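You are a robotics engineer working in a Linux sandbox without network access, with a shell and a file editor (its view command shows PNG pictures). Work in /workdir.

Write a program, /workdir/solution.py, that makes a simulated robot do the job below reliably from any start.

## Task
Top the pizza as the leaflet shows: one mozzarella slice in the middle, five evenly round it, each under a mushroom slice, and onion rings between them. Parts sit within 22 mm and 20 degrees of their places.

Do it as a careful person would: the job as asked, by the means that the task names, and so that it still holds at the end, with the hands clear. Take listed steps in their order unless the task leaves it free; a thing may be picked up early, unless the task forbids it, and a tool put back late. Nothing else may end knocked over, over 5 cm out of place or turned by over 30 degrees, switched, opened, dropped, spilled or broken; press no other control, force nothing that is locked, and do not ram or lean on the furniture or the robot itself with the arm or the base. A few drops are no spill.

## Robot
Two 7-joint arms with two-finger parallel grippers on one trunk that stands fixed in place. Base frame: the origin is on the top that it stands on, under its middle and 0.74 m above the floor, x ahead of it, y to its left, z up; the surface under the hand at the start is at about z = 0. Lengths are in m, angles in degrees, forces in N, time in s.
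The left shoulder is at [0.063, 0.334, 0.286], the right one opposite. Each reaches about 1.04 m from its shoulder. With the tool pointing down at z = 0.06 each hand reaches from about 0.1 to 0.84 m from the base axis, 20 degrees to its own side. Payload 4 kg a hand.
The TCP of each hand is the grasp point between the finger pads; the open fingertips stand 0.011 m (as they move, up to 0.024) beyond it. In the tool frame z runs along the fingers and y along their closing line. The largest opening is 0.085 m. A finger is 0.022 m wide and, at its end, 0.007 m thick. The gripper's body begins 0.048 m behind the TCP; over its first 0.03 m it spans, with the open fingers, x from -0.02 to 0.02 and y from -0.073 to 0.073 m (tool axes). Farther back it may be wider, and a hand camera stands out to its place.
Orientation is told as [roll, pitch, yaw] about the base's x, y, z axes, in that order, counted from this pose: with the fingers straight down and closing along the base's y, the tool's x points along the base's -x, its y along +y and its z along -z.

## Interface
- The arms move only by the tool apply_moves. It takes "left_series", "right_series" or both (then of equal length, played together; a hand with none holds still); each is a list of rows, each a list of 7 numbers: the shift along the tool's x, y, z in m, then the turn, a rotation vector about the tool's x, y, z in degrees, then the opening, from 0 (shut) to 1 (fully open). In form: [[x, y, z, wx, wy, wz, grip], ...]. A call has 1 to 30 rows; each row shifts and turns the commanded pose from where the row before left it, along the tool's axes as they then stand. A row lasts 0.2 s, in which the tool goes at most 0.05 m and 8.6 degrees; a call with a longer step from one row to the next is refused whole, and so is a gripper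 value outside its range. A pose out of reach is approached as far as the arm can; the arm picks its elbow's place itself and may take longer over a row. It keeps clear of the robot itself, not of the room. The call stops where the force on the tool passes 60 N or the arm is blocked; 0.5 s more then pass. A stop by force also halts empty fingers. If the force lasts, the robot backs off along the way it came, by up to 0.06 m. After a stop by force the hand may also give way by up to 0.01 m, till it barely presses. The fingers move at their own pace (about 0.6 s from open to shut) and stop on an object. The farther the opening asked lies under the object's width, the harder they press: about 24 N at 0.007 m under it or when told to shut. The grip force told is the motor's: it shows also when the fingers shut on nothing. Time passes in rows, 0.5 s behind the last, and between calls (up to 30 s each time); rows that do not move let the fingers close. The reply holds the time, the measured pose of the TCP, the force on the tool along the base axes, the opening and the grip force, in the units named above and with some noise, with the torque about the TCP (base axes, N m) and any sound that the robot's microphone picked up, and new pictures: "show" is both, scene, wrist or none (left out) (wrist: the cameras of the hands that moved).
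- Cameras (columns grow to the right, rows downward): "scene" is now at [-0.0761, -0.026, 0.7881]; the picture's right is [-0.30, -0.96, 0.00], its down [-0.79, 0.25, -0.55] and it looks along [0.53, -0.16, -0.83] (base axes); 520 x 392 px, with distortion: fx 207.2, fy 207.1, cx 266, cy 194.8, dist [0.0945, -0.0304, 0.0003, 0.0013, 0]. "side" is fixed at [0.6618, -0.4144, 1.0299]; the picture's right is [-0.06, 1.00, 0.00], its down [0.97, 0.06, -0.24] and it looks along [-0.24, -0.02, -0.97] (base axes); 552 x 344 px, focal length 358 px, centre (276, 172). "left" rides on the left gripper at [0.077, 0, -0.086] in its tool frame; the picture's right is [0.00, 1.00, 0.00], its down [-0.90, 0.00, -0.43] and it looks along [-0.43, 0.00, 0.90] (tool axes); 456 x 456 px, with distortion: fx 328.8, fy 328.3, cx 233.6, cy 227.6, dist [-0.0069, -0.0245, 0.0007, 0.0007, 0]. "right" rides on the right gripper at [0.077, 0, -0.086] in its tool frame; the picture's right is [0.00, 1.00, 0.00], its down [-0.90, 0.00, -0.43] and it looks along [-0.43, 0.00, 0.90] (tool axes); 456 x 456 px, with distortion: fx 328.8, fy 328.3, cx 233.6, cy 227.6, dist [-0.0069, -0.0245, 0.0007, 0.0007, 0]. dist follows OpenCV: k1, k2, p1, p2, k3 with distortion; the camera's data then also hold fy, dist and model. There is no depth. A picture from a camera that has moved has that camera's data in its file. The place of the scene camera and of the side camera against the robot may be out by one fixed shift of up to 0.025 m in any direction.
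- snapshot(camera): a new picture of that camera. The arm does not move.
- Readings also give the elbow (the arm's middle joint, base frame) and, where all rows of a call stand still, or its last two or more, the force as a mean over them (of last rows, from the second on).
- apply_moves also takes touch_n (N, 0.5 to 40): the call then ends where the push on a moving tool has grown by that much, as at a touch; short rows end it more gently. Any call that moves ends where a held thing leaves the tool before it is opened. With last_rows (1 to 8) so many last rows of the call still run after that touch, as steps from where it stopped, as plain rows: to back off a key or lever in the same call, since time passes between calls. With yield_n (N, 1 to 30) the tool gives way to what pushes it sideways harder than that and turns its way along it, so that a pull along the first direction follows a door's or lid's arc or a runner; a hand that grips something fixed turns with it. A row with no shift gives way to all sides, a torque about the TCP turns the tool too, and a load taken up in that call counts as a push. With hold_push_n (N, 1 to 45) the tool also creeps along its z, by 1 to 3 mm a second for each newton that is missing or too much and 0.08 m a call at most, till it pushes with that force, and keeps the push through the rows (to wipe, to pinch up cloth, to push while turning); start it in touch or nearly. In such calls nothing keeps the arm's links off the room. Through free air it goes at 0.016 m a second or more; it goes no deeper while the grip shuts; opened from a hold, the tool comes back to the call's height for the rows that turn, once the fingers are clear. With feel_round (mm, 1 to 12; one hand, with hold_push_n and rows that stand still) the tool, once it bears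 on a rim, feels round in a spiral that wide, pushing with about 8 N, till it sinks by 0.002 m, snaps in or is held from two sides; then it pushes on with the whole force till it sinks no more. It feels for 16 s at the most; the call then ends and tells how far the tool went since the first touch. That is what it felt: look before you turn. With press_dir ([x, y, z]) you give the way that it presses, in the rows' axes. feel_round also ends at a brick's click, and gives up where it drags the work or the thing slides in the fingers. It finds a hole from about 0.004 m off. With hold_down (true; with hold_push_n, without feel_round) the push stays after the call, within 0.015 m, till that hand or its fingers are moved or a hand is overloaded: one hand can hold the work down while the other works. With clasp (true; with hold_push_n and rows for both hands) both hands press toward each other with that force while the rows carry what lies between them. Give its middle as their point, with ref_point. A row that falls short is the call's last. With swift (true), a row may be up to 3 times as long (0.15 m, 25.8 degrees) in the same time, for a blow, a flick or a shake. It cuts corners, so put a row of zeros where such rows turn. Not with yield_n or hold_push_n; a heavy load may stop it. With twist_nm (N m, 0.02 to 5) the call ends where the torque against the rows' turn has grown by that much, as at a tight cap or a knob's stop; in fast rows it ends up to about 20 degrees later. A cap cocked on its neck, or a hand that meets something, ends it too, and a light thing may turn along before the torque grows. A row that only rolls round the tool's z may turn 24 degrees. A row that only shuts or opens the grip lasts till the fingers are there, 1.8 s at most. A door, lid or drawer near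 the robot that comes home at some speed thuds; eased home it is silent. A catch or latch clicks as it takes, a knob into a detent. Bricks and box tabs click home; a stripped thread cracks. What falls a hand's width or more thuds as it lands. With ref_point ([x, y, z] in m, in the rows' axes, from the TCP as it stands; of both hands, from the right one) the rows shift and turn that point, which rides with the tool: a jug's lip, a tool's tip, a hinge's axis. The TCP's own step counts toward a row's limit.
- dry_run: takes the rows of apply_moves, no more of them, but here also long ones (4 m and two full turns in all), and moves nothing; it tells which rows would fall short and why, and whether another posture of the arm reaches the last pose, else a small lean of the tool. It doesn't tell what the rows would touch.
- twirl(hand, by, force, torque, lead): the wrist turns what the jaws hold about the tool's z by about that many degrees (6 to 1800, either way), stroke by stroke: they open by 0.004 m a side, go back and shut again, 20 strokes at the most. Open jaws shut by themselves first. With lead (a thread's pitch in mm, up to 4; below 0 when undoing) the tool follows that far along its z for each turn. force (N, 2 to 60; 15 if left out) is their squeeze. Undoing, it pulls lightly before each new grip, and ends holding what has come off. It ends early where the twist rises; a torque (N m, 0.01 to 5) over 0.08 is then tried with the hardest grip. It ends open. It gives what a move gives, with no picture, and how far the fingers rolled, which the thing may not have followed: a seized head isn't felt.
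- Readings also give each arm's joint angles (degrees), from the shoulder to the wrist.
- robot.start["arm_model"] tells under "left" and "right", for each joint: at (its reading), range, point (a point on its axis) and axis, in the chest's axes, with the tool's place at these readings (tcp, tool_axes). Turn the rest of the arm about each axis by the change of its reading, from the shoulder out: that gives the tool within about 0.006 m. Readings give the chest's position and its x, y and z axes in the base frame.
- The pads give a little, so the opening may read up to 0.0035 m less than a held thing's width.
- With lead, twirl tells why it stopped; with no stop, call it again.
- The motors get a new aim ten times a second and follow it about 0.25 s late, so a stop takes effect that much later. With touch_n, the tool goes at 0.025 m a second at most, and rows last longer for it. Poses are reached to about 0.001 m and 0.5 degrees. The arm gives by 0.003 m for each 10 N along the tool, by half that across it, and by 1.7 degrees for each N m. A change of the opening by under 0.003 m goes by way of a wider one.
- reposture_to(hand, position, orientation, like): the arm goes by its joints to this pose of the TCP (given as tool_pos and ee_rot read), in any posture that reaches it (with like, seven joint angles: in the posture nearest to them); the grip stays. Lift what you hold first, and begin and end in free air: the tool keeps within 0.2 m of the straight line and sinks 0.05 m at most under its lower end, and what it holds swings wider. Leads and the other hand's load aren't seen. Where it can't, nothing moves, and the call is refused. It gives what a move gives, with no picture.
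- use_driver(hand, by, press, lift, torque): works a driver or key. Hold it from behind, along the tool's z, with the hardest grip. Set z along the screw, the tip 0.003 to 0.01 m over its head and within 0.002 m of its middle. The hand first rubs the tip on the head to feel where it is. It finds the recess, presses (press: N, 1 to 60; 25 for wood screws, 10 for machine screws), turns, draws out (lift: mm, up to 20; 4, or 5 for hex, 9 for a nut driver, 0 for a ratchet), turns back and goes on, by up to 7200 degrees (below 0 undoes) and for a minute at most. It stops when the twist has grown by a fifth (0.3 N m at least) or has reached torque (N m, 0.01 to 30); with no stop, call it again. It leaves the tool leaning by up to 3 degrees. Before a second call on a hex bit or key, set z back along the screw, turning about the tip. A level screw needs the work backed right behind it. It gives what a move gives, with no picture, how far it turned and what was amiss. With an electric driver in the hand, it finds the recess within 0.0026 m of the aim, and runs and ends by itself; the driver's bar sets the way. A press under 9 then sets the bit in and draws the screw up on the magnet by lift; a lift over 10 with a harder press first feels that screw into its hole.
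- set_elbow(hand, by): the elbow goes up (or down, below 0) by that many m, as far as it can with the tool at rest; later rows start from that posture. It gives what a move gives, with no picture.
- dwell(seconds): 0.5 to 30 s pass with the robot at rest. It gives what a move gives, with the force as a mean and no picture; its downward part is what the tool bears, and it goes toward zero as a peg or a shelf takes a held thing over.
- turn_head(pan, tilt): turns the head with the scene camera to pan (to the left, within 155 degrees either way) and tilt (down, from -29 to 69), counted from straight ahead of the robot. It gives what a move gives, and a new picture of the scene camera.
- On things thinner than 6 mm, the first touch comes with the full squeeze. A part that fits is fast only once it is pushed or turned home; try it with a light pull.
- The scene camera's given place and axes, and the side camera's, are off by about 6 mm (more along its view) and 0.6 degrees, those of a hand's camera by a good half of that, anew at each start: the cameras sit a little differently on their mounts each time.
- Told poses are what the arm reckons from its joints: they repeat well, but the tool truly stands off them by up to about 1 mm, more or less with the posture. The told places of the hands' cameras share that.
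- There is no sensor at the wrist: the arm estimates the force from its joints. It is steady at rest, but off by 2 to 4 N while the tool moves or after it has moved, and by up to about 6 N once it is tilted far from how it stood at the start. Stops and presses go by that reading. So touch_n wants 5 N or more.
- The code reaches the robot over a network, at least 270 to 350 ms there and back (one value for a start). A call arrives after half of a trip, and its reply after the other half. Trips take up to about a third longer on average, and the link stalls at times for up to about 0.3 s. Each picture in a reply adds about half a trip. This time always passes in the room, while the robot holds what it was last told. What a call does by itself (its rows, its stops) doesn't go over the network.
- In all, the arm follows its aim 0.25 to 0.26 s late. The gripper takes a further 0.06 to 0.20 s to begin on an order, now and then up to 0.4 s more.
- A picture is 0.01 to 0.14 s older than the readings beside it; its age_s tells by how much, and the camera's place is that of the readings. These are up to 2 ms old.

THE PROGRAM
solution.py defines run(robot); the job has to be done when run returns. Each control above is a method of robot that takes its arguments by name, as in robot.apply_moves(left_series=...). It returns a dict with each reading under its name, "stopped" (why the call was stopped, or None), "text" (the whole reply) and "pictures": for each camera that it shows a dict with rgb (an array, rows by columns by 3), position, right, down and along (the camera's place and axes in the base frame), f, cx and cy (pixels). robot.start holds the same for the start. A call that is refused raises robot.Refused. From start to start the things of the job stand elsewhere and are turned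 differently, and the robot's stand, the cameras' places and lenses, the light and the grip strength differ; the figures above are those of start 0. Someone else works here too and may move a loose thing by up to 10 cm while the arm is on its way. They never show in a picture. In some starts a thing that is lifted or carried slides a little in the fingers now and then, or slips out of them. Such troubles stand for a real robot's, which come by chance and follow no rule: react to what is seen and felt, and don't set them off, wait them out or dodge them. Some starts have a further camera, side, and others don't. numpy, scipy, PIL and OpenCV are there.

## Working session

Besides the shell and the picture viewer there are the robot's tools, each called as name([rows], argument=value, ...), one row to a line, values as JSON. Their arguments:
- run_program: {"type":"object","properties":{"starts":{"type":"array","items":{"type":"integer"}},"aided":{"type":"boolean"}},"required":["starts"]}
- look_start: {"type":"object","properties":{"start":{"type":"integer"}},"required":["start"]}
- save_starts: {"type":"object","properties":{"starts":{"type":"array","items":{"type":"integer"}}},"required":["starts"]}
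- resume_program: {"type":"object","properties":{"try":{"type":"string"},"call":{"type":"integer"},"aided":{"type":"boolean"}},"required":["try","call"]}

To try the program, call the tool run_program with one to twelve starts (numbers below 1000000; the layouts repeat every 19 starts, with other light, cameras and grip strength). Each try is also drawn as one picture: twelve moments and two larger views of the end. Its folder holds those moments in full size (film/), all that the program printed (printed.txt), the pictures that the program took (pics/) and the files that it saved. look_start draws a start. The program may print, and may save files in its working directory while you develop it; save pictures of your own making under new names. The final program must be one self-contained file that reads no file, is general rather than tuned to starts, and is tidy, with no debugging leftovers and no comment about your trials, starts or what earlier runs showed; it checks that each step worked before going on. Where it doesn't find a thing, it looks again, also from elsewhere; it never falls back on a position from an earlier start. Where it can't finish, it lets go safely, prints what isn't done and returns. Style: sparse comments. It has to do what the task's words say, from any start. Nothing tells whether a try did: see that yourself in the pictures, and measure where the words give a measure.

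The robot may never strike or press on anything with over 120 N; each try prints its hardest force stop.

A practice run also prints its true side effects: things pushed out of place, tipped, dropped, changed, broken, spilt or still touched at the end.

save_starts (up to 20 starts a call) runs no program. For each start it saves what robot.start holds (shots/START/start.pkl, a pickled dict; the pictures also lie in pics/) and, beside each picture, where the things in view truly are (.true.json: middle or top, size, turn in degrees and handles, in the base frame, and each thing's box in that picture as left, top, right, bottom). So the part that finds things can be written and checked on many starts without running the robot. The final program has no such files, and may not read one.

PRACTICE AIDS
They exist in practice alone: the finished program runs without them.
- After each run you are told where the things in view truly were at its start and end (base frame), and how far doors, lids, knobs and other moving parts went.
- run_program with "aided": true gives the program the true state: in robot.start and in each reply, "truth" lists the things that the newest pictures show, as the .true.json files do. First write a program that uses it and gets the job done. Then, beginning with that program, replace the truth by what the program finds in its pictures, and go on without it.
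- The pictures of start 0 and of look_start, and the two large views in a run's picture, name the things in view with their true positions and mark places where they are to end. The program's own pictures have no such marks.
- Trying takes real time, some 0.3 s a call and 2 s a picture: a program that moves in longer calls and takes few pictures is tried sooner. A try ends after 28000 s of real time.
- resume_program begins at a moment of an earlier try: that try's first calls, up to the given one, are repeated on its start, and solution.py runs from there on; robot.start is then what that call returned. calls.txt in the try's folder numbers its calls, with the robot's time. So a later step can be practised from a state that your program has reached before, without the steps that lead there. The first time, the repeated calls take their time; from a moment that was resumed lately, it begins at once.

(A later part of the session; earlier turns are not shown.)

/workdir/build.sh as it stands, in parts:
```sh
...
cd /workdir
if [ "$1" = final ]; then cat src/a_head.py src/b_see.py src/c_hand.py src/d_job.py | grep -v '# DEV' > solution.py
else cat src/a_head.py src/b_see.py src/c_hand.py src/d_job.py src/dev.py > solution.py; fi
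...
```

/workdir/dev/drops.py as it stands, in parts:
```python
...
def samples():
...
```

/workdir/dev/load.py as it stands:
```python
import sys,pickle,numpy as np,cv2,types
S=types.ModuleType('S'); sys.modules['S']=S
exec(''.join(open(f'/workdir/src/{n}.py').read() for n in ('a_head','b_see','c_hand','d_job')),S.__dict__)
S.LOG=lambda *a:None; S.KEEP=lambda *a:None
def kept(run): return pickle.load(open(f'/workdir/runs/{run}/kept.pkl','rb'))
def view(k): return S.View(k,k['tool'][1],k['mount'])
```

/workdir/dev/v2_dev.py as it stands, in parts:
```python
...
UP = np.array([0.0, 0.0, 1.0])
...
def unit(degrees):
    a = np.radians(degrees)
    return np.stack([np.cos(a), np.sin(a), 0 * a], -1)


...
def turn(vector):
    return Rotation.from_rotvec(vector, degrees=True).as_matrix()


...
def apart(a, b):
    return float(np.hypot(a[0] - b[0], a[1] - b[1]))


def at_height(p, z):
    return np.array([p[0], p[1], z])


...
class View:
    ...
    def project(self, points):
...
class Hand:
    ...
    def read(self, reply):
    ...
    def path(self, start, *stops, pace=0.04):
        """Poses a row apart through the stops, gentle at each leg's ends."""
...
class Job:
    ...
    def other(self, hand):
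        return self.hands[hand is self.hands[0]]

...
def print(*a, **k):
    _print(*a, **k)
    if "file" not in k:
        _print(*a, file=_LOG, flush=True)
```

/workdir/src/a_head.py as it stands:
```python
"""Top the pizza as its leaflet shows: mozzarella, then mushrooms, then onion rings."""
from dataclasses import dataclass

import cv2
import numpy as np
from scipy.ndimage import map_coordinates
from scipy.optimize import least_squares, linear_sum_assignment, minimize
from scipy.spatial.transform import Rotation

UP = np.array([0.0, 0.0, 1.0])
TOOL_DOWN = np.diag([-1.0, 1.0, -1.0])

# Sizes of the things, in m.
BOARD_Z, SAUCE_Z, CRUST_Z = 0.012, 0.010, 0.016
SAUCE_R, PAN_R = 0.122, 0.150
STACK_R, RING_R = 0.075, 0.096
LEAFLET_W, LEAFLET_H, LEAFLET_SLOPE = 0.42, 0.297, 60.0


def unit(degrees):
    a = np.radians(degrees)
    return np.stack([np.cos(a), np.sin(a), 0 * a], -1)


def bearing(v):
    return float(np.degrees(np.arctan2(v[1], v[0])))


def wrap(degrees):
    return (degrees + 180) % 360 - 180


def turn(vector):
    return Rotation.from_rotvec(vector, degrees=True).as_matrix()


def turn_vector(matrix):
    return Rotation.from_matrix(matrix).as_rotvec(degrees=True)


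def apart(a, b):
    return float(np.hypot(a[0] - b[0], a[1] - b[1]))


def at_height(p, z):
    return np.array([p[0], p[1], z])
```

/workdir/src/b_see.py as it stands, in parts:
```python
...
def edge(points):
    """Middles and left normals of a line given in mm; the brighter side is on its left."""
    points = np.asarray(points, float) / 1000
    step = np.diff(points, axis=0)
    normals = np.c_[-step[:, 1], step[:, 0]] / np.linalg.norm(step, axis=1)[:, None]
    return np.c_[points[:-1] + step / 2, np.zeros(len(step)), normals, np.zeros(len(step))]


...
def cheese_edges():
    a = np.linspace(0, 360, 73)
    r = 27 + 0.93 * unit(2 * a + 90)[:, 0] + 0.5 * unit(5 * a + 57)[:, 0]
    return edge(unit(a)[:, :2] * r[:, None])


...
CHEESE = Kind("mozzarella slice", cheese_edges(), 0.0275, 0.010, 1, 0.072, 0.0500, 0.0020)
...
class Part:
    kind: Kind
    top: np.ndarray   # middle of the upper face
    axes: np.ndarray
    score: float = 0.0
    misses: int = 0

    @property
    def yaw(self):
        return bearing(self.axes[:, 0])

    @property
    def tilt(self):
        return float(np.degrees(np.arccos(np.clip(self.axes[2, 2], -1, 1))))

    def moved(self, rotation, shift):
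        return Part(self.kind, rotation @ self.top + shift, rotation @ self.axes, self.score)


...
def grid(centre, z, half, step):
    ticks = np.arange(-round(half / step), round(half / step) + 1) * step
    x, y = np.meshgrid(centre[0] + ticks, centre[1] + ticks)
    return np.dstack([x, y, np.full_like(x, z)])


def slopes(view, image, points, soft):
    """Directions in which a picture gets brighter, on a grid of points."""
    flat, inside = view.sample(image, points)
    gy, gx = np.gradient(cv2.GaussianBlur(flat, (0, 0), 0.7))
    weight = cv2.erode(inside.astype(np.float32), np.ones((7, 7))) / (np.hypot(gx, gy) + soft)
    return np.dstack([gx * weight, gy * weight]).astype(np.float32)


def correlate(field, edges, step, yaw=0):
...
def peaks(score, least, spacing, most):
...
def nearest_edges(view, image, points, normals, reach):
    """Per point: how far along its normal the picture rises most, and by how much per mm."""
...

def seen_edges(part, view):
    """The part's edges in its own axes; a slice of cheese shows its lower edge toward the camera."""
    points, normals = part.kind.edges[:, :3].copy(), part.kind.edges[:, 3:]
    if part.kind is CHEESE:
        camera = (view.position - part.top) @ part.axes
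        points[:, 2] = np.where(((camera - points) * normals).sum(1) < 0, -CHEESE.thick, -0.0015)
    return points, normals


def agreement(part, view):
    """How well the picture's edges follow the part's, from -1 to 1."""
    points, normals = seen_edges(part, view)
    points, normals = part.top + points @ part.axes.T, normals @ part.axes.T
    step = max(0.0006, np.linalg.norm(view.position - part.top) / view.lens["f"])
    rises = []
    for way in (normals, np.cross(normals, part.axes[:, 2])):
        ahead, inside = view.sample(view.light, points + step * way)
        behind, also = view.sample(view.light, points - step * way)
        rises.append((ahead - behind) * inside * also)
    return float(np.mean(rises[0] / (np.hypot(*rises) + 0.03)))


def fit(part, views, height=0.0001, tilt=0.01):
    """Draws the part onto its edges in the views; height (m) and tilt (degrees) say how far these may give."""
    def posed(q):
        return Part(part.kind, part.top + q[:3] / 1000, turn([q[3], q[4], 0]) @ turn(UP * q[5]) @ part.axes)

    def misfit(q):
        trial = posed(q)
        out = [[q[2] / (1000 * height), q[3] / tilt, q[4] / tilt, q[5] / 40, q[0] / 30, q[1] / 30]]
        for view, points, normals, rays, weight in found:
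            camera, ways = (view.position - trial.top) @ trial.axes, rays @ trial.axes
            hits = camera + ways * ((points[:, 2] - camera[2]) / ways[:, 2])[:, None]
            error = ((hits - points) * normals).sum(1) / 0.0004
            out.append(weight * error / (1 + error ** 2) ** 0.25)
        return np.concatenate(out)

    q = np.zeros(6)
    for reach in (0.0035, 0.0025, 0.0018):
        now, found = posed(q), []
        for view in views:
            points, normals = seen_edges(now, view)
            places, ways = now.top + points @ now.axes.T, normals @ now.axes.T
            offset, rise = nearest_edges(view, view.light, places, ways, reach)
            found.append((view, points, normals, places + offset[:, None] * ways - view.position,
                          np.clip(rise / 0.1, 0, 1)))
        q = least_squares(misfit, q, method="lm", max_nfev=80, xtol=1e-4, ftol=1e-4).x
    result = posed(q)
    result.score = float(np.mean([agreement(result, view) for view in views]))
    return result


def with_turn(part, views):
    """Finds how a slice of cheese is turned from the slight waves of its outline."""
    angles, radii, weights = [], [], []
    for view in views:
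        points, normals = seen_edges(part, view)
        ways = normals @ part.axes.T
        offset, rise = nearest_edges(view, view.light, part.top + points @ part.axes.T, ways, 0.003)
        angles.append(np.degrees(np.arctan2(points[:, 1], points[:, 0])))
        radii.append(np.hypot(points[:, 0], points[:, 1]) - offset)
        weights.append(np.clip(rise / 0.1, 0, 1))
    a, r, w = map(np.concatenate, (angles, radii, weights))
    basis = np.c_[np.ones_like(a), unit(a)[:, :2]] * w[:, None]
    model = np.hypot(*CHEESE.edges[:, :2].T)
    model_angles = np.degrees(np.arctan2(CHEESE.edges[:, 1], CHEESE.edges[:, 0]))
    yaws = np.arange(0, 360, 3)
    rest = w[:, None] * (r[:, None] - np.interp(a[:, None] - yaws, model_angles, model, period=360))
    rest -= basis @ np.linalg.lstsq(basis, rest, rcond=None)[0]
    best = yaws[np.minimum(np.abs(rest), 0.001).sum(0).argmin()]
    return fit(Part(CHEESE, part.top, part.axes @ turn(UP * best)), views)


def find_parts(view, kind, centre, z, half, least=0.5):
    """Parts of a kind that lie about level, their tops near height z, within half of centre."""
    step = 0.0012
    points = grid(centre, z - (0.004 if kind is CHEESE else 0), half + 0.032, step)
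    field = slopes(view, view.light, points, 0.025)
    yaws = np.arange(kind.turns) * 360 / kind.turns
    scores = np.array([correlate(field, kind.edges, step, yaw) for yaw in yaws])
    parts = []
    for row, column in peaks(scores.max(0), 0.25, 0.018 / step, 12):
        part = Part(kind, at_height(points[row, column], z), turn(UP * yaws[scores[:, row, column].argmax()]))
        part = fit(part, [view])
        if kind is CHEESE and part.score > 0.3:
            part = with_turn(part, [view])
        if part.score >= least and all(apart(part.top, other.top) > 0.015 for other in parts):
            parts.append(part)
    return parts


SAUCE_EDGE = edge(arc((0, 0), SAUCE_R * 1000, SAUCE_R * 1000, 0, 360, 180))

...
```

View /tmp/sheet.png

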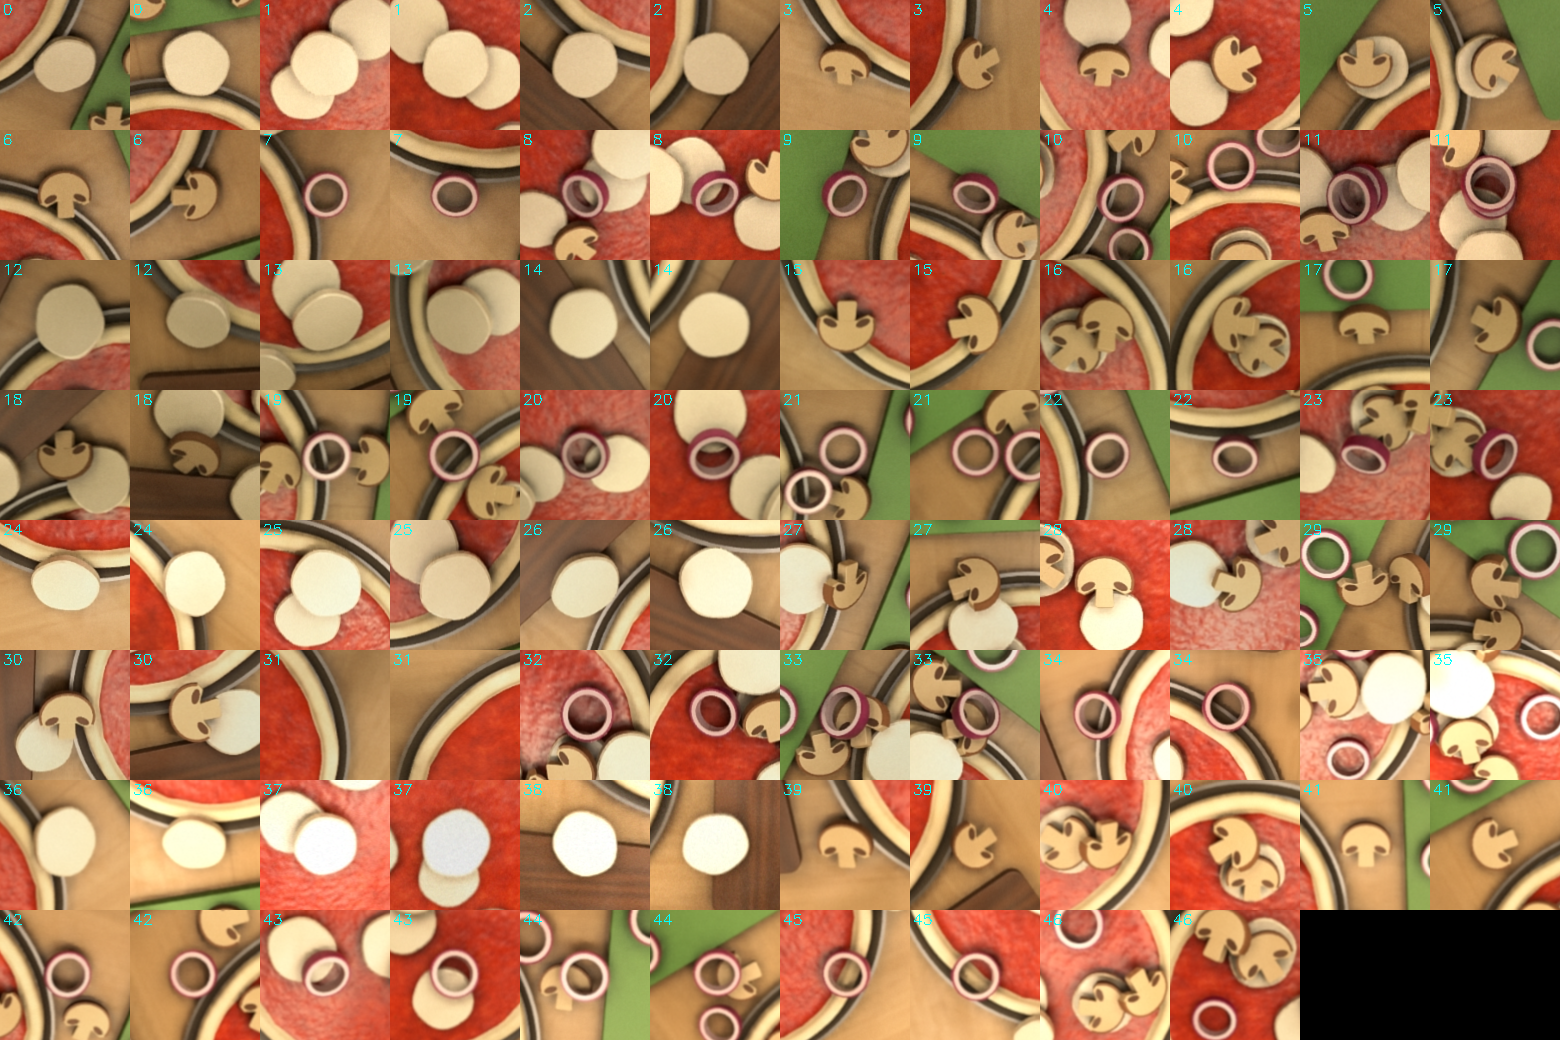

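```bash
cd /workdir && python3 - <<'E'
p='src/b_see.py'; s=open(p).read()
s=s.replace('''def fit(part, views, height=0.0001, tilt=0.01):''','''def fit(part, views, height=0.0001, tilt=0.01, reaches=(0.0035, 0.0025, 0.0018)):''')
s=s.replace('''    for reach in (0.0035, 0.0025, 0.0018):
        now, found''','''    for reach in reaches:
        now, found''')
s=s.replace('''SAUCE_EDGE = edge(''','''def onto_level(view, points, z):
    """Where the camera's rays through the points meet the level z."""
    rays = points - view.position
    return view.position + rays * (z - view.position[2]) / rays[..., 2:]


def find_strays(views, kind, centre, half):
    """Parts of a kind at any height and slant, from views of different sides."""
    step, centre = 0.0015, at_height(centre, 0.02)
    plane = grid(centre, centre[2], half + 0.04, step)
    fields = [slopes(view, view.light, plane, 0.025) for view in views]
    places = np.array([grid(centre, z, half, step) for z in np.arange(0.008, 0.046, 0.003)])
    cells = [np.clip(np.rint((onto_level(view, places, centre[2]) - plane[0, 0]) / step).astype(int), 0, len(plane) - 1)
             for view in views]
    cells = [cell[..., 1] * len(plane) + cell[..., 0] for cell in cells]
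    slants = [np.zeros(3), *(17 * unit(np.arange(0, 360, 60))), *(33 * unit(np.arange(0, 360, 30)))]
    shapes = [turn(slant) @ turn(UP * 360 * i / kind.turns) for slant in slants for i in range(kind.turns)]
    best, which = np.zeros(places.shape[:3], np.float32), np.zeros(places.shape[:3], int)
    for number, axes in enumerate(shapes):
        score = 0
        for view, field, cell in zip(views, fields, cells):
            points, normals = seen_edges(Part(kind, centre, axes), view)
            outline = np.c_[onto_level(view, centre + points @ axes.T, centre[2]) - centre, normals @ axes.T]
            score = score + correlate(field, outline, step).ravel()[cell] / len(views)
        which[score > best] = number
        best = np.maximum(best, score)
    parts = []
    for row, column in peaks(best.max(0), 0.2, 0.012 / step, 10):
        layer = best[:, row, column].argmax()
        part = Part(kind, places[layer, row, column], shapes[which[layer, row, column]])
        part = fit(part, views, 0.02, 30, (0.005, 0.0035, 0.0025, 0.0018))
        if kind is CHEESE and part.score > 0.3:
            part = fit(with_turn(part, views), views, 0.02, 30)
        parts.append(part)
    return distinct(parts)


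def distinct(parts):
    kept = []
    for part in sorted(parts, key=lambda part: -part.score):
        if all(np.linalg.norm(part.top - other.top) > 0.008 for other in kept):
            kept.append(part)
    return kept


SAUCE_EDGE = edge(''',1)
open(p,'w').write(s)
E
cat > dev/test_strays.py <<'E'
import sys,time; sys.path.insert(0,'/workdir/dev')
from drops import *
from multiprocessing import Pool
cv2.setNumThreads(1)
D=samples()
def one(n):
    d=D[n]; kind=[k for k in S.KINDS if k.name==d['kind']][0]; V=[view(k) for k in d['pics']]
    t0=time.time(); P=S.find_strays(V,kind,d['aim'],.09); t=time.time()-t0
    T=[t for t in d['all'] if t['name']==d['kind']]
    out='%2d %s %.1fs '%(n,d['kind'][:4],t); other=[]; false=[]; hit=None
    for p in P:
        c=p.top-p.axes[:,2]*kind.thick/2
        m=min(T,key=lambda t:np.linalg.norm(c-t['centre'])) if T else None
        ok=m and np.linalg.norm(c-m['centre'])<.008
        if ok and m is d['true'] and hit is None: hit='HIT %.2f err %s tilt %.0f/%d '%(p.score,((c-m['centre'])*1000).round().astype(int),p.tilt,m['tilt'])
        elif ok: other.append('%.2f'%p.score)
        elif S.apart(c,d['spot'])<.02 and d['true'] is None and hit is None: hit='(untold) %.2f z %.0f tilt %.0f '%(p.score,c[2]*1000,p.tilt)
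        else: false.append('%.2f'%p.score)
    return out+(hit or 'NONE ')+'| others '+' '.join(other)+' | false '+' '.join(false[:3])
if __name__=='__main__':
    with Pool(4) as p:
        for l in p.imap(one,range(len(D))): print(l)
E
nproc; OMP_NUM_THREADS=1 python3 dev/test_strays.py
```

```text
2
 0 mozz 1.9s HIT 0.85 err [0 0 0] tilt 14/13 | others 0.93 | false 0.65 0.49 0.30
 1 mozz 2.3s HIT 0.84 err [-1  1  0] tilt 12/0 | others 0.93 0.77 0.71 0.66 | false 
 2 mozz 2.4s HIT 0.92 err [0 1 0] tilt 5/2 | others 0.76 | false 0.35 0.32 0.31
 3 mush 10.4s HIT 0.90 err [ 0  0 -2] tilt 23/25 | others  | false 0.45 0.44 0.40
 4 mush 11.1s HIT 0.92 err [ 0  0 -1] tilt 13/17 | others  | false 0.44 0.43 0.42
 5 mush 11.4s HIT 0.90 err [ 0  0 -1] tilt 10/13 | others  | false 0.60 0.57 0.48
 6 mush 11.3s HIT 0.90 err [1 0 0] tilt 19/20 | others 0.86 | false 0.56 0.52 0.52
 7 onio 0.5s HIT 0.94 err [ 0  0 -2] tilt 17/17 | others  | false 0.25
 8 onio 0.4s HIT 0.92 err [ 0  0 -2] tilt 27/27 | others  | false 
 9 onio 0.6s HIT 0.93 err [ 0  0 -2] tilt 28/27 | others  | false 0.24 0.20 0.14
10 onio 0.8s (untold) 0.39 z 38 tilt 31 | others  | false 0.58 0.57 0.52
11 onio 0.6s NONE | others  | false 0.52 0.22
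12 mozz 1.6s NONE | others 0.60 | false 0.57 0.53 0.34
13 mozz 2.5s NONE | others 0.62 | false 0.67 0.66 0.66
14 mozz 1.7s HIT 0.94 err [0 1 0] tilt 3/0 | others 0.80 0.65 0.63 | false 0.31
15 mush 13.1s HIT 0.91 err [ 1 -1  2] tilt 17/15 | others  | false 0.49 0.44 0.43
16 mush 14.0s HIT 0.88 err [1 0 1] tilt 37/38 | others 0.66 0.57 | false 0.57 0.46 0.45
17 mush 12.2s HIT 0.90 err [ 1 -1  2] tilt 21/23 | others 0.89 0.85 | false 0.50 0.49 0.48
18 mush 12.8s HIT 0.86 err [0 0 2] tilt 27/28 | others  | false 0.52 0.46 0.41
19 onio 1.6s HIT 0.93 err [1 0 2] tilt 10/11 | others 0.93 | false 0.40 0.23 0.18
20 onio 0.9s HIT 0.92 err [1 0 0] tilt 21/22 | others  | false 0.24 0.16 -0.03
21 onio 1.6s (untold) 0.93 z 7 tilt 5 | others 0.94 0.93 | false 0.43 0.31 0.31
22 onio 1.1s HIT 0.92 err [1 0 1] tilt 15/16 | others 0.94 | false 0.94 0.49 0.38
23 onio 0.9s HIT 0.91 err [0 0 0] tilt 36/36 | others 0.94 0.90 | false 0.31 0.30 0.20
24 mozz 1.5s HIT 0.86 err [-2  0  3] tilt 34/22 | others 0.47 | false 0.29 0.27 0.26
25 mozz 1.4s HIT 0.76 err [ 1 -2  4] tilt 24/7 | others 0.67 | false 0.29 0.28 0.28
26 mozz 1.8s HIT 0.86 err [-1 -1  2] tilt 18/20 | others  | false 0.59 0.30 0.30
27 mush 11.1s NONE | others 0.92 0.85 | false 0.57 0.54 0.51
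28 mush 10.4s HIT 0.89 err [-1 -2 -1] tilt 17/20 | others 0.88 | false 0.52 0.50 0.41
29 mush 10.1s HIT 0.92 err [ 0 -1  0] tilt 26/28 | others 0.90 | false 0.58 0.52 0.51
30 mush 10.5s HIT 0.88 err [ 0 -2  0] tilt 8/6 | others  | false 0.46 0.36 0.35
31 onio 0.4s NONE | others  | false 
32 onio 0.5s HIT 0.94 err [ 0 -2 -2] tilt 16/16 | others  | false 0.19
33 onio 0.7s HIT 0.92 err [-1 -1 -1] tilt 44/43 | others 0.94 0.94 | false 0.27 0.24 0.23
34 onio 0.5s (untold) 0.46 z 5 tilt 18 | others  | false 0.44
35 onio 0.8s NONE | others  | false 0.50 0.47 0.46
36 mozz 2.0s HIT 0.81 err [ 1 -1 -3] tilt 33/19 | others 0.94 | false 0.45 0.42 0.38
37 mozz 1.8s HIT 0.88 err [-1 -2  2] tilt 23/19 | others 0.93 0.90 0.67 | false 0.41
38 mozz 1.6s HIT 0.93 err [0 0 1] tilt 2/0 | others 0.92 | false 0.24
39 mush 8.3s HIT 0.88 err [1 1 0] tilt 9/14 | others  | false 0.44 0.43 0.43
40 mush 7.7s HIT 0.89 err [ 1 -1  0] tilt 30/33 | others 0.71 0.56 | false 0.59 0.51 0.50
41 mush 7.7s HIT 0.88 err [ 1  0 -1] tilt 7/0 | others 0.88 | false 0.53 0.50 0.48
42 onio 0.6s HIT 0.93 err [ 1  0 -1] tilt 13/15 | others 0.93 | false 0.40 0.34 0.19
43 onio 0.4s HIT 0.89 err [ 1  0 -2] tilt 25/26 | others  | false 
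44 onio 0.6s (untold) 0.92 z 15 tilt 4 | others 0.94 0.93 | false 0.49 0.26
45 onio 0.6s HIT 0.92 err [ 1 -1 -2] tilt 19/17 | others  | false 0.29 0.29
46 onio 0.9s (untold) 0.11 z 6 tilt 33 | others 0.93 0.93 | false 0.41 0.33 0.30
```

```bash
cd /workdir && cat > /tmp/t.py <<'E'
import sys; sys.path.insert(0,'/workdir/dev')
from drops import *
from PIL import Image
D=samples(); tiles=[]
for n in map(int,sys.argv[1:]):
    d=D[n]; kind=[k for k in S.KINDS if k.name==d['kind']][0]; V=[view(k) for k in d['pics']]
    P=S.find_strays(V,kind,d['aim'],.09); P=sorted(P,key=lambda p:S.apart(p.top,d['spot'])-p.score*.03)[:1]
    print(n,d['ids'],[k['side'] for k in d['pics']],[v.position.round(3) for v in V],d['aim'],d['true'] and d['true']['centre'],[(p.top.round(3),round(p.tilt),round(p.score,2)) for p in P])
    for k,v in zip(d['pics'],V):
        u,w,_=v.project(np.array(d['true']['centre'] if d['true'] else S.at_height(d['spot'],.02)))
        t=cv2.resize(cv2.getRectSubPix(np.ascontiguousarray(k['rgb']),(128,128),(float(u),float(w))),(384,384),interpolation=cv2.INTER_CUBIC)
        for p in P:
            pts,_=S.seen_edges(p,v); a,b,_=v.project(p.top+pts@p.axes.T)
            for x,y in zip(a,b): cv2.circle(t,(int((x-u+64)*3),int((y-w+64)*3)),1,(0,0,255),-1)
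        cv2.putText(t,str(n),(2,14),0,0.5,(0,255,255),1); tiles.append(t)
while len(tiles)%4: tiles.append(tiles[0]*0)
Image.fromarray(np.vstack([np.hstack(tiles[i:i+4]) for i in range(0,len(tiles),4)])).save('/tmp/sheet.png')
E
cp /tmp/t.py dev/show_strays.py; python3 dev/show_strays.py 10 34 12 13 24 25
```

```text
10 [45, 46] ['right', 'right'] [array([ 0.451, -0.069,  0.276]), array([ 0.39 , -0.184,  0.275])] [ 0.384 -0.107  0.02 ] None [(array([ 0.391, -0.107,  0.042]), 31, 0.39)]
34 [46, 47] ['right', 'right'] [array([0.51 , 0.134, 0.276]), array([0.435, 0.237, 0.275])] [0.438 0.159 0.02 ] None [(array([0.437, 0.16 , 0.01 ]), 18, 0.46)]
12 [11, 12] ['right', 'right'] [array([ 0.39 , -0.052,  0.275]), array([ 0.427, -0.184,  0.275])] [ 0.375 -0.127  0.02 ] [0.374, -0.096, 0.014] [(array([ 0.377, -0.098,  0.008]), 7, 0.53)]
13 [14, 15] ['right', 'right'] [array([ 0.375, -0.24 ,  0.276]), array([ 0.413, -0.13 ,  0.276])] [ 0.346 -0.168  0.02 ] [0.342, -0.164, 0.023] [(array([ 0.338, -0.163,  0.019]), 38, 0.51)]
24 [11, 12] ['left', 'left'] [array([0.288, 0.041, 0.273]), array([0.158, 0.009, 0.273])] [0.215 0.059 0.02 ] [0.212, 0.089, 0.014] [(array([0.208, 0.09 , 0.021]), 34, 0.86)]
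25 [14, 15] ['left', 'left'] [array([ 0.444, -0.136,  0.272]), array([ 0.415, -0.013,  0.272])] [ 0.39  -0.083  0.02 ] [0.387, -0.075, 0.023] [(array([ 0.389, -0.078,  0.032]), 24, 0.76)]
```

View /tmp/sheet.png

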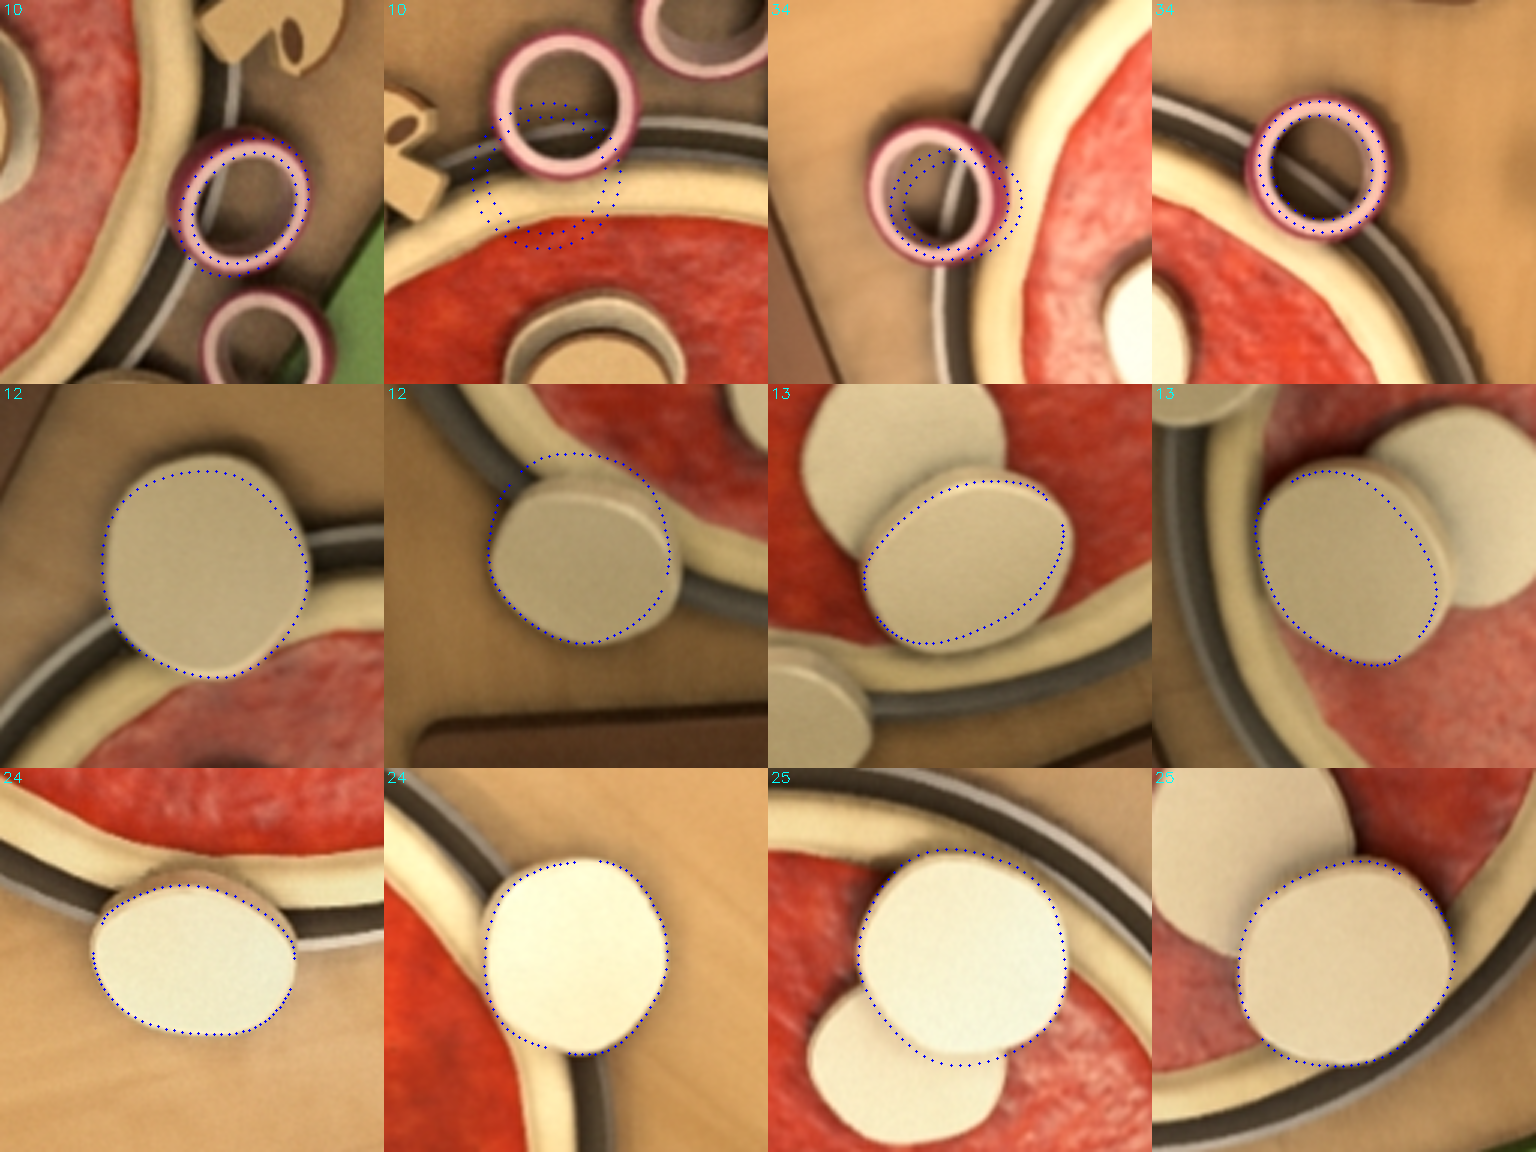

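```bash
cd /workdir && python3 - <<'E'
p='src/b_see.py'; s=open(p).read()
old=s[s.index('def seen_edges('):s.index('def agreement(')]
new='''def seen_edges(part, view):
    """The part's edges in its own axes; a pale side merges with the top, so its lower edge shows instead."""
    points, normals = part.kind.edges[:, :3].copy(), part.kind.edges[:, 3:]
    if part.kind is CHEESE:
        facing = (((view.position - part.top) @ part.axes - points) * normals).sum(1) < 0
        points[:, 2] = np.where(facing & part.pale_side, -CHEESE.thick, -0.0012)
    return points, normals


'''
s=s.replace(old,new)
s=s.replace('''    misses: int = 0
''','''    misses: int = 0
    pale_side: bool = True
''')
s=s.replace('''return Part(self.kind, rotation @ self.top + shift, rotation @ self.axes, self.score)''','''return replace(self, top=rotation @ self.top + shift, axes=rotation @ self.axes)''')
s=s.replace('''return Part(part.kind, part.top + q[:3] / 1000, turn([q[3], q[4], 0]) @ turn(UP * q[5]) @ part.axes)''','''return replace(part, top=part.top + q[:3] / 1000, axes=turn([q[3], q[4], 0]) @ turn(UP * q[5]) @ part.axes)''')
s=s.replace('''return fit(Part(CHEESE, part.top, part.axes @ turn(UP * best)), views)''','''return fit(replace(part, axes=part.axes @ turn(UP * best)), views)''')
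open(p,'w').write(s)
p='src/a_head.py'; s=open(p).read(); s=s.replace('import dataclass','import dataclass, replace'); open(p,'w').write(s)
E
cat > dev/test_cheese.py <<'E'
import sys,glob,os; sys.path.insert(0,'/workdir/dev')
from load import *
from dataclasses import replace
from multiprocessing import Pool
cv2.setNumThreads(1)
def one(run):
    rows=[]; rng=np.random.default_rng(0)
    for i,k in enumerate(kept(run)[:28]):
        if not k['truth'] or not np.any(k['mount']): continue
        T=k['truth'] if isinstance(k['truth'],list) else k['truth']['things']; v=view(k)
        for t in T:
            if not t['name'].startswith('mozz'): continue
            top=np.array(t['centre'])+[0,0,.005]
            if any(o['name'].startswith('mush') and S.apart(o['centre'],top)<.03 for o in T): continue
            d=np.linalg.norm(top-k['tool'][0]); cls='hand' if d<.02 else 'hover' if d<.04 else 'far' if d>.2 else None
            u,w,ins=v.project(top+.03*S.unit(np.arange(0,360.,45)))
            if cls is None or not ins.all() or (cls=='far' and w.max()>275): continue
            r=[]; off=np.r_[rng.normal(0,.001,2),0]
            for pale in (True,False):
                p=S.with_turn(S.fit(S.Part(S.CHEESE,top+off,np.eye(3),pale_side=pale),[v]),[v])
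                r+=[S.apart(p.top,top)*1000,abs(S.wrap(p.yaw-t['yaw'])),p.score]
            rows.append((cls,run,i,*r))
    return rows
if __name__=='__main__':
    runs=[os.path.basename(r) for r in sorted(glob.glob('/workdir/runs/01[12]_*'))]
    with Pool(2) as p: R=sum(p.map(one,runs),[])
    for cls in ('far','hover','hand'):
        A=np.array([r[3:] for r in R if r[0]==cls]); best=np.where((A[:,2]>A[:,5])[:,None],A[:,:3],A[:,3:])
        print(cls,len(A),'top wins %.2f'%np.mean(A[:,2]<A[:,5]))
        for name,B in (('sil',A[:,:3]),('top',A[:,3:]),('best',best)):
            print('  ',name,'pos',np.percentile(B[:,0],[50,95,100]).round(1),'yaw',np.percentile(B[:,1],[50,90]).round(),'flips %.2f'%np.mean(B[:,1]>25),'score',np.percentile(B[:,2],[0,2,10,50]).round(2))
E
time OMP_NUM_THREADS=1 python3 dev/test_cheese.py
```

```text
far 246 top wins 0.79
   sil pos [1.2 2.1 3. ] yaw [  3. 148.] flips 0.14 score [0.35 0.72 0.88 0.94]
   top pos [1.4 2.7 3.7] yaw [2. 5.] flips 0.00 score [0.92 0.92 0.93 0.95]
   best pos [1.4 2.7 3.7] yaw [2. 4.] flips 0.00 score [0.92 0.92 0.93 0.95]
hover 64 top wins 0.59
   sil pos [1.  1.7 2.5] yaw [ 2. 48.] flips 0.11 score [0.52 0.54 0.69 0.94]
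   top pos [1.1 2.8 3.3] yaw [  2. 152.] flips 0.23 score [0.75 0.8  0.85 0.94]
   best pos [1.  2.7 3. ] yaw [  1. 100.] flips 0.11 score [0.8  0.82 0.9  0.94]
hand 60 top wins 0.65
   sil pos [0.9 2.7 4.5] yaw [  3. 144.] flips 0.22 score [0.19 0.28 0.42 0.56]
   top pos [2.  3.8 4.8] yaw [135. 167.] flips 0.82 score [0.21 0.33 0.45 0.63]
   best pos [1.9 3.8 4.8] yaw [ 65. 152.] flips 0.57 score [0.27 0.4  0.51 0.67]
real	0m13.229s
user	0m20.386s
sys	0m1.038s
```

```bash
cd /workdir && python3 - <<'E'
p='src/b_see.py'; s=open(p).read()
old=s[s.index('def seen_edges('):s.index('def agreement(')]
s=s.replace(old,'')
s=s.replace('    pale_side: bool = True\n','')
s=s.replace('''    points, normals = seen_edges(part, view)
    points, normals = part.top + points @ part.axes.T, normals @ part.axes.T
''','''    points, normals = part.edges()
''')
s=s.replace('''    def moved(self, rotation, shift):''','''    def edges(self):
        return self.top + self.kind.edges[:, :3] @ self.axes.T, self.kind.edges[:, 3:] @ self.axes.T

    def moved(self, rotation, shift):''')
a=s.index('def fit('); b=s.index('def find_parts(')
s=s[:a]+'''def fit(part, views, free=False):
    """Draws the part onto its edges in the views; a free fit also finds its height and slant."""
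    points, normals = part.kind.edges[:, :3], part.kind.edges[:, 3:]
    give = np.array([30, 30, 20, 30, 30, 40] if free else [30, 30, 0.1, 0.01, 0.01, 40])

    def posed(q):
        return replace(part, top=part.top + q[:3] / 1000, axes=turn([q[3], q[4], 0]) @ turn(UP * q[5]) @ part.axes)

    def misfit(q):
        trial, out = posed(q), [q / give]
        for view, rays, weight in found:
            camera, ways = (view.position - trial.top) @ trial.axes, rays @ trial.axes
            hits = camera + ways * ((points[:, 2] - camera[2]) / ways[:, 2])[:, None]
            error = ((hits - points) * normals).sum(1) / 0.0004
            out.append(weight * error / (1 + error ** 2) ** 0.25)
        return np.concatenate(out)

    q = np.zeros(6)
    for reach in (0.005,) * free + (0.0035, 0.0025, 0.0018):
        (places, ways), found = posed(q).edges(), []
        for view in views:
            offset, rise = nearest_edges(view, view.light, places, ways, reach)
            found.append((view, places + offset[:, None] * ways - view.position, np.clip(rise / 0.1, 0, 1)))
        q = least_squares(misfit, q, method="lm", max_nfev=80, xtol=1e-4, ftol=1e-4).x
    return replace(posed(q), score=float(np.mean([agreement(posed(q), view) for view in views])), misses=0)


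def with_turn(part, views):
    """Finds how a slice of cheese is turned from the slight waves of its outline."""
    model = np.hypot(*CHEESE.edges[:, :2].T)
    angles = np.degrees(np.arctan2(CHEESE.edges[:, 1], CHEESE.edges[:, 0]))
    yaws, misfit = np.arange(0, 360, 3), 0
    for view in views:
        offset, rise = nearest_edges(view, view.light, *part.edges(), 0.003)
        weight = np.clip(rise / 0.1, 0, 1)[:, None]
        basis = weight * np.c_[np.ones_like(angles), unit(angles)[:, :2]]
        rest = weight * ((model - offset)[:, None] - np.interp(angles[:, None] - yaws, angles, model, period=360))
        rest -= basis @ np.linalg.lstsq(basis, rest, rcond=None)[0]
        misfit = misfit + np.minimum(np.abs(rest), 0.001).sum(0)
    return fit(replace(part, axes=part.axes @ turn(UP * yaws[misfit.argmin()])), views)


'''+s[b:]
s=s.replace('''    points = grid(centre, z - (0.004 if kind is CHEESE else 0), half + 0.032, step)''','''    points = grid(centre, z, half + 0.032, step)''')
s=s.replace('''    return edge(unit(a)[:, :2] * r[:, None])''','''    return edge(unit(a)[:, :2] * r[:, None]) - [0, 0, 0.0012, 0, 0, 0]''')
s=s.replace('''            points, normals = seen_edges(Part(kind, centre, axes), view)
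            outline = np.c_[onto_level(view, centre + points @ axes.T, centre[2]) - centre, normals @ axes.T]
''','''            points, normals = Part(kind, centre, axes).edges()
            outline = np.c_[onto_level(view, points, centre[2]) - centre, normals]
''')
s=s.replace('''        part = fit(part, views, 0.02, 30, (0.005, 0.0035, 0.0025, 0.0018))
        if kind is CHEESE and part.score > 0.3:
            part = fit(with_turn(part, views), views, 0.02, 30)
''','''        part = fit(part, views, free=True)
        if kind is CHEESE and part.score > 0.3:
            part = fit(with_turn(part, views), views, free=True)
''')
open(p,'w').write(s)
E
grep -n "seen_edges" src/*.py; sed -i 's/pts,_=S.seen_edges(p,v); a,b,_=v.project(p.top+pts@p.axes.T)/a,b,_=v.project(p.edges()[0])/' dev/show_strays.py; sed -i 's/range(len(D))): print/[n for n in range(len(D)) if len(sys.argv)<2 or D[n]["kind"].startswith(sys.argv[1])]): print/; s/Pool(4)/Pool(2)/' dev/test_strays.py; OMP_NUM_THREADS=1 python3 dev/test_strays.py mozz; grep -B3 -A14 "slot 0 0" runs/012_start5/log.txt | grep -vE "dry run|\[\]" | cut -c1-170; grep -E "^pizza|calib" runs/012_start5/log.txt | head -5
```

```text
 0 mozz 1.1s HIT 0.93 err [ 0  0 -2] tilt 12/13 | others 0.90 | false 0.51 0.36 0.29
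 1 mozz 1.1s HIT 0.85 err [ 0  0 -2] tilt 1/0 | others 0.94 0.73 0.65 | false 0.29
 2 mozz 0.7s HIT 0.92 err [-1  0 -2] tilt 2/2 | others 0.77 | false 0.49 0.42 0.34
12 mozz 1.0s HIT 0.53 err [ 3 -1 -6] tilt 28/22 | others 0.52 | false 0.52 0.47 0.39
13 mozz 0.7s NONE | others 0.62 | false 0.63 0.58 0.54
14 mozz 1.2s HIT 0.93 err [ 0  1 -2] tilt 3/0 | others 0.83 0.67 0.62 0.51 | false 0.32 0.32
24 mozz 0.7s HIT 0.89 err [ 0 -1 -1] tilt 22/22 | others  | false 0.30 0.27 0.27
25 mozz 1.0s HIT 0.88 err [ 0 -2 -1] tilt 7/7 | others 0.68 | false 0.29 0.29 0.28
26 mozz 0.8s HIT 0.92 err [-1 -1  1] tilt 19/20 | others  | false 0.28 0.23 0.22
36 mozz 1.0s HIT 0.86 err [ 0  0 -6] tilt 18/19 | others 0.94 | false 0.54 0.40 0.37
37 mozz 1.3s HIT 0.88 err [ 0 -1 -1] tilt 14/19 | others 0.93 0.92 0.67 | false 0.38
38 mozz 0.7s HIT 0.93 err [ 0  0 -2] tilt 5/0 | others 0.92 | false 0.28 0.26 0.26
PLAN right mozzarella slice [272. -54.  22.] slot 0 0 twist 6 -1 lean 0.0 0.0 cost 0.1
right at [239. -28. 270.] tw 0 miss [-0.  -0.4  0.5] 0.3 q [ 27  11 -39 104   8  67  -8] sw 10 t 47.3 
PIC 4
   mozzarella slice [(270, -57, 22, 3, 0.96), (143, -64, 22, 164, 0.94), (331, 10, 22, 130, 0.96), (209, -124, 22, -139, 0.92), (205, 3, 22, -64, 0.96), (266, 70, 22, 62,
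right at [270. -57. 132.] tw 40 miss [ 0.8  0.1 -0.9] 0.2 q [ 23  25 -39 119  23  43  18] sw 17 t 51.3 
PIC 5
right at [270. -57. 172.] tw 120 miss [-0.2  0.   0.1] 0.2 q [  6  29 -65 116  33  56  86] sw 30 t 55.5 
PIC 6
calibration [-1.13  4.1   0.5   0.01  0.07 -0.02] 13 rms 0.12
   mozzarella slice [(273, -59, 22, 4, 0.95), (146, -66, 22, 165, 0.94), (212, -126, 22, -140, 0.91), (334, 7, 22, 134, 0.96), (208, 1, 22, -64, 0.96), (269, 67, 22, 62, 
PLAN right mozzarella slice [273. -59.  22.] slot 0 0 twist 11 -1 lean 0.0 0.0 cost 0.1
right at [273. -59.  53.] tw 11 miss [-0.6 -0.2  0.4] 0.3 q [ 37  32 -20 124  24  27 -12] sw 12 t 63.0 
PIC 7
   hover [-0.1  0.3  0. ] -4.3 score 0.95 free dz 0.5 tilt 0.8
right at [273. -59.  34.] tw 11 miss [ 0.   0.5 -0.4] 0.4 q [ 38  35 -18 125  26  24 -14] sw 11 t 65.0 
   grip 0.0531 9.5
right at [ 443. -227.   57.] tw -1 miss [ 0.  -0.1  0.6] 0.5 q [  6  34 -12 115  13  32 -12] sw 8 t 69.5 
   carried 0.0531 9.9
PIC 8
   in hand [0.6 1.1 0.1] -3.6 score 0.70 free dz -2.0 tilt 2.2 sc 0.74
   sauce edge 26 of 26
right at [ 442. -226.   33.] tw 7 miss [0.6 0.6 0.1] 0.4 q [  6  38 -12 116  16  28  -8] sw 9 t 71.7 
   set 0.0531 10.2
calibration [ 0.71 -1.93  0.97  0.26  0.29  0.02] 15 rms 0.06
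pizza [ 443.  -226.8   10. ] share 0.82
calibration [-1.13  4.1   0.5   0.01  0.07 -0.02] 13 rms 0.12
pizza [ 443.7 -231.1   10. ] share 0.94
pizza [ 443.7 -230.6   10. ] share 0.91
```

```bash
cd /workdir && cat > /tmp/t2.py <<'E'
import sys,glob,os; sys.path.insert(0,'/workdir/dev')
from drops import *
import load
from multiprocessing import Pool
cv2.setNumThreads(1)
def mk(k,mode):
    v=view(k); r,g,b=cv2.split(cv2.GaussianBlur(k['rgb'].astype(np.float32),(0,0),.7))
    if mode==1: v.light=np.log(b+20)
    if mode==2: v.light=1.5*np.log(b+20)-.75*np.log(r+20)
    if mode==3: v.light=1.5*np.log(.7*b+.3*g+20)-1.0*np.log(r+20)
    return v
def one(a):
    run,mode=a; rows=[]; rng=np.random.default_rng(0)
    for i,k in enumerate(kept(run)[:28]):
        if not k['truth'] or not np.any(k['mount']): continue
        T=k['truth'] if isinstance(k['truth'],list) else k['truth']['things']; v=mk(k,mode)
        for t in T:
            if not t['name'].startswith('mozz'): continue
            top=np.array(t['centre'])+[0,0,.005]
            if any(o['name'].startswith('mush') and S.apart(o['centre'],top)<.03 for o in T): continue
            d=np.linalg.norm(top-k['tool'][0]); cls='hand' if d<.02 else 'hover' if d<.04 else 'far' if d>.2 else None
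            u,w,ins=v.project(top+.03*S.unit(np.arange(0,360.,45)))
            if cls is None or not ins.all() or (cls=='far' and w.max()>275): continue
            off=np.r_[rng.normal(0,.001,2),0]
            p=S.with_turn(S.fit(S.Part(S.CHEESE,top+off,np.eye(3)),[v]),[v]) if cls=='far' else S.fit(S.Part(S.CHEESE,top+off,S.turn(S.UP*t['yaw'])),[v])
            rows.append((cls,S.apart(p.top,top)*1000,abs(S.wrap(p.yaw-t['yaw'])),p.score))
    return rows
D=samples()
runs=[os.path.basename(r) for r in sorted(glob.glob('/workdir/runs/01[12]_*'))]
for mode in range(4):
    print('mode',mode)
    with Pool(2) as p: R=sum(p.map(one,[(r,mode) for r in runs]),[])
    for cls in ('far','hover','hand'):
        B=np.array([r[1:] for r in R if r[0]==cls])
        print('  ',cls,'pos',np.percentile(B[:,0],[50,95,100]).round(1),'yaw',np.percentile(B[:,1],[50,90]).round(),'flips %.2f'%np.mean(B[:,1]>25),'score',np.percentile(B[:,2],[0,2,10,50]).round(2))
    out=[];fa=[]
    for n,d in enumerate(D):
        if not d['kind'].startswith('mozz'): continue
        P=S.find_strays([mk(k,mode) for k in d['pics']],S.CHEESE,d['aim'],.09); o='%d:-'%n
        for p in P[::-1]:
            c=p.top-p.axes[:,2]*.005
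            if np.linalg.norm(c-d['true']['centre'])<.008: o='%d:%.2f z%.0f t%.0f'%(n,p.score,1000*(c[2]-d['true']['centre'][2]),p.tilt-d['true']['tilt'])
            elif all(S.apart(c,t['centre'])>.012 for t in d['all'] if t['name']==d['kind']): fa.append(p.score)
        out.append(o)
    print('  ',' | '.join(out),'false',np.sort(fa)[-3:].round(2))
E
OMP_NUM_THREADS=1 python3 /tmp/t2.py
```

```text
mode 0
   far pos [1.4 2.7 3.7] yaw [2. 5.] flips 0.00 score [0.92 0.92 0.93 0.95]
   hover pos [1.1 2.3 2.9] yaw [2. 8.] flips 0.00 score [0.79 0.82 0.87 0.94]
   hand pos [1.6 3.  3.9] yaw [ 8. 28.] flips 0.12 score [0.28 0.33 0.42 0.56]
   0:0.93 z-2 t-1 | 1:0.85 z-2 t1 | 2:0.92 z-2 t0 | 12:0.53 z-6 t6 | 13:- | 14:0.93 z-2 t3 | 24:0.89 z-1 t-0 | 25:0.88 z-1 t-0 | 26:0.92 z1 t-1 | 36:0.86 z-6 t-1 | 37:0.88 z-1 t-5 | 38:0.93 z-2 t5 false [0.4  0.42 0.49]
mode 1
   far pos [1.4 2.7 3.7] yaw [3. 7.] flips 0.00 score [0.93 0.94 0.94 0.96]
   hover pos [1.  2.3 2.9] yaw [2. 8.] flips 0.00 score [0.7  0.74 0.84 0.95]
   hand pos [1.4 3.1 3.9] yaw [ 7. 25.] flips 0.10 score [0.24 0.35 0.41 0.59]
   0:0.94 z-1 t-1 | 1:0.87 z-2 t3 | 2:0.93 z-2 t-0 | 12:0.54 z-5 t5 | 13:0.47 z-8 t7 | 14:0.94 z-2 t3 | 24:0.91 z-1 t-0 | 25:0.90 z-1 t-0 | 26:0.92 z1 t-2 | 36:0.90 z-6 t-1 | 37:0.92 z-1 t-5 | 38:0.94 z-2 t6 false [0.37 0.43 0.51]
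mode 2
   far pos [1.4 2.7 4.1] yaw [4. 9.] flips 0.00 score [0.94 0.94 0.95 0.96]
   hover pos [1.1 2.4 2.9] yaw [2. 9.] flips 0.00 score [0.54 0.62 0.75 0.94]
   hand pos [1.3 3.1 3.9] yaw [ 7. 18.] flips 0.07 score [0.23 0.34 0.44 0.64]
   0:0.93 z-1 t-1 | 1:0.87 z-3 t4 | 2:0.93 z-2 t1 | 12:0.54 z-4 t-2 | 13:- | 14:0.93 z-2 t3 | 24:0.92 z-1 t-0 | 25:0.91 z-1 t-0 | 26:0.86 z-0 t0 | 36:0.91 z-6 t-1 | 37:0.94 z-1 t-4 | 38:0.95 z-2 t6 false [0.42 0.45 0.54]
mode 3
   far pos [1.5 2.8 4.1] yaw [5. 9.] flips 0.01 score [0.93 0.94 0.94 0.96]
   hover pos [1.1 2.3 2.9] yaw [2. 8.] flips 0.02 score [0.53 0.6  0.72 0.92]
   hand pos [1.3 3.1 3.9] yaw [ 8. 18.] flips 0.07 score [0.31 0.35 0.45 0.64]
   0:0.91 z-1 t-1 | 1:0.84 z-2 t4 | 2:0.90 z-2 t1 | 12:0.50 z-5 t-2 | 13:- | 14:0.91 z-2 t3 | 24:0.91 z-1 t-1 | 25:0.89 z-1 t0 | 26:0.89 z1 t-2 | 36:0.89 z-6 t-1 | 37:0.92 z-1 t-4 | 38:0.94 z-2 t5 false [0.35 0.36 0.36]
```

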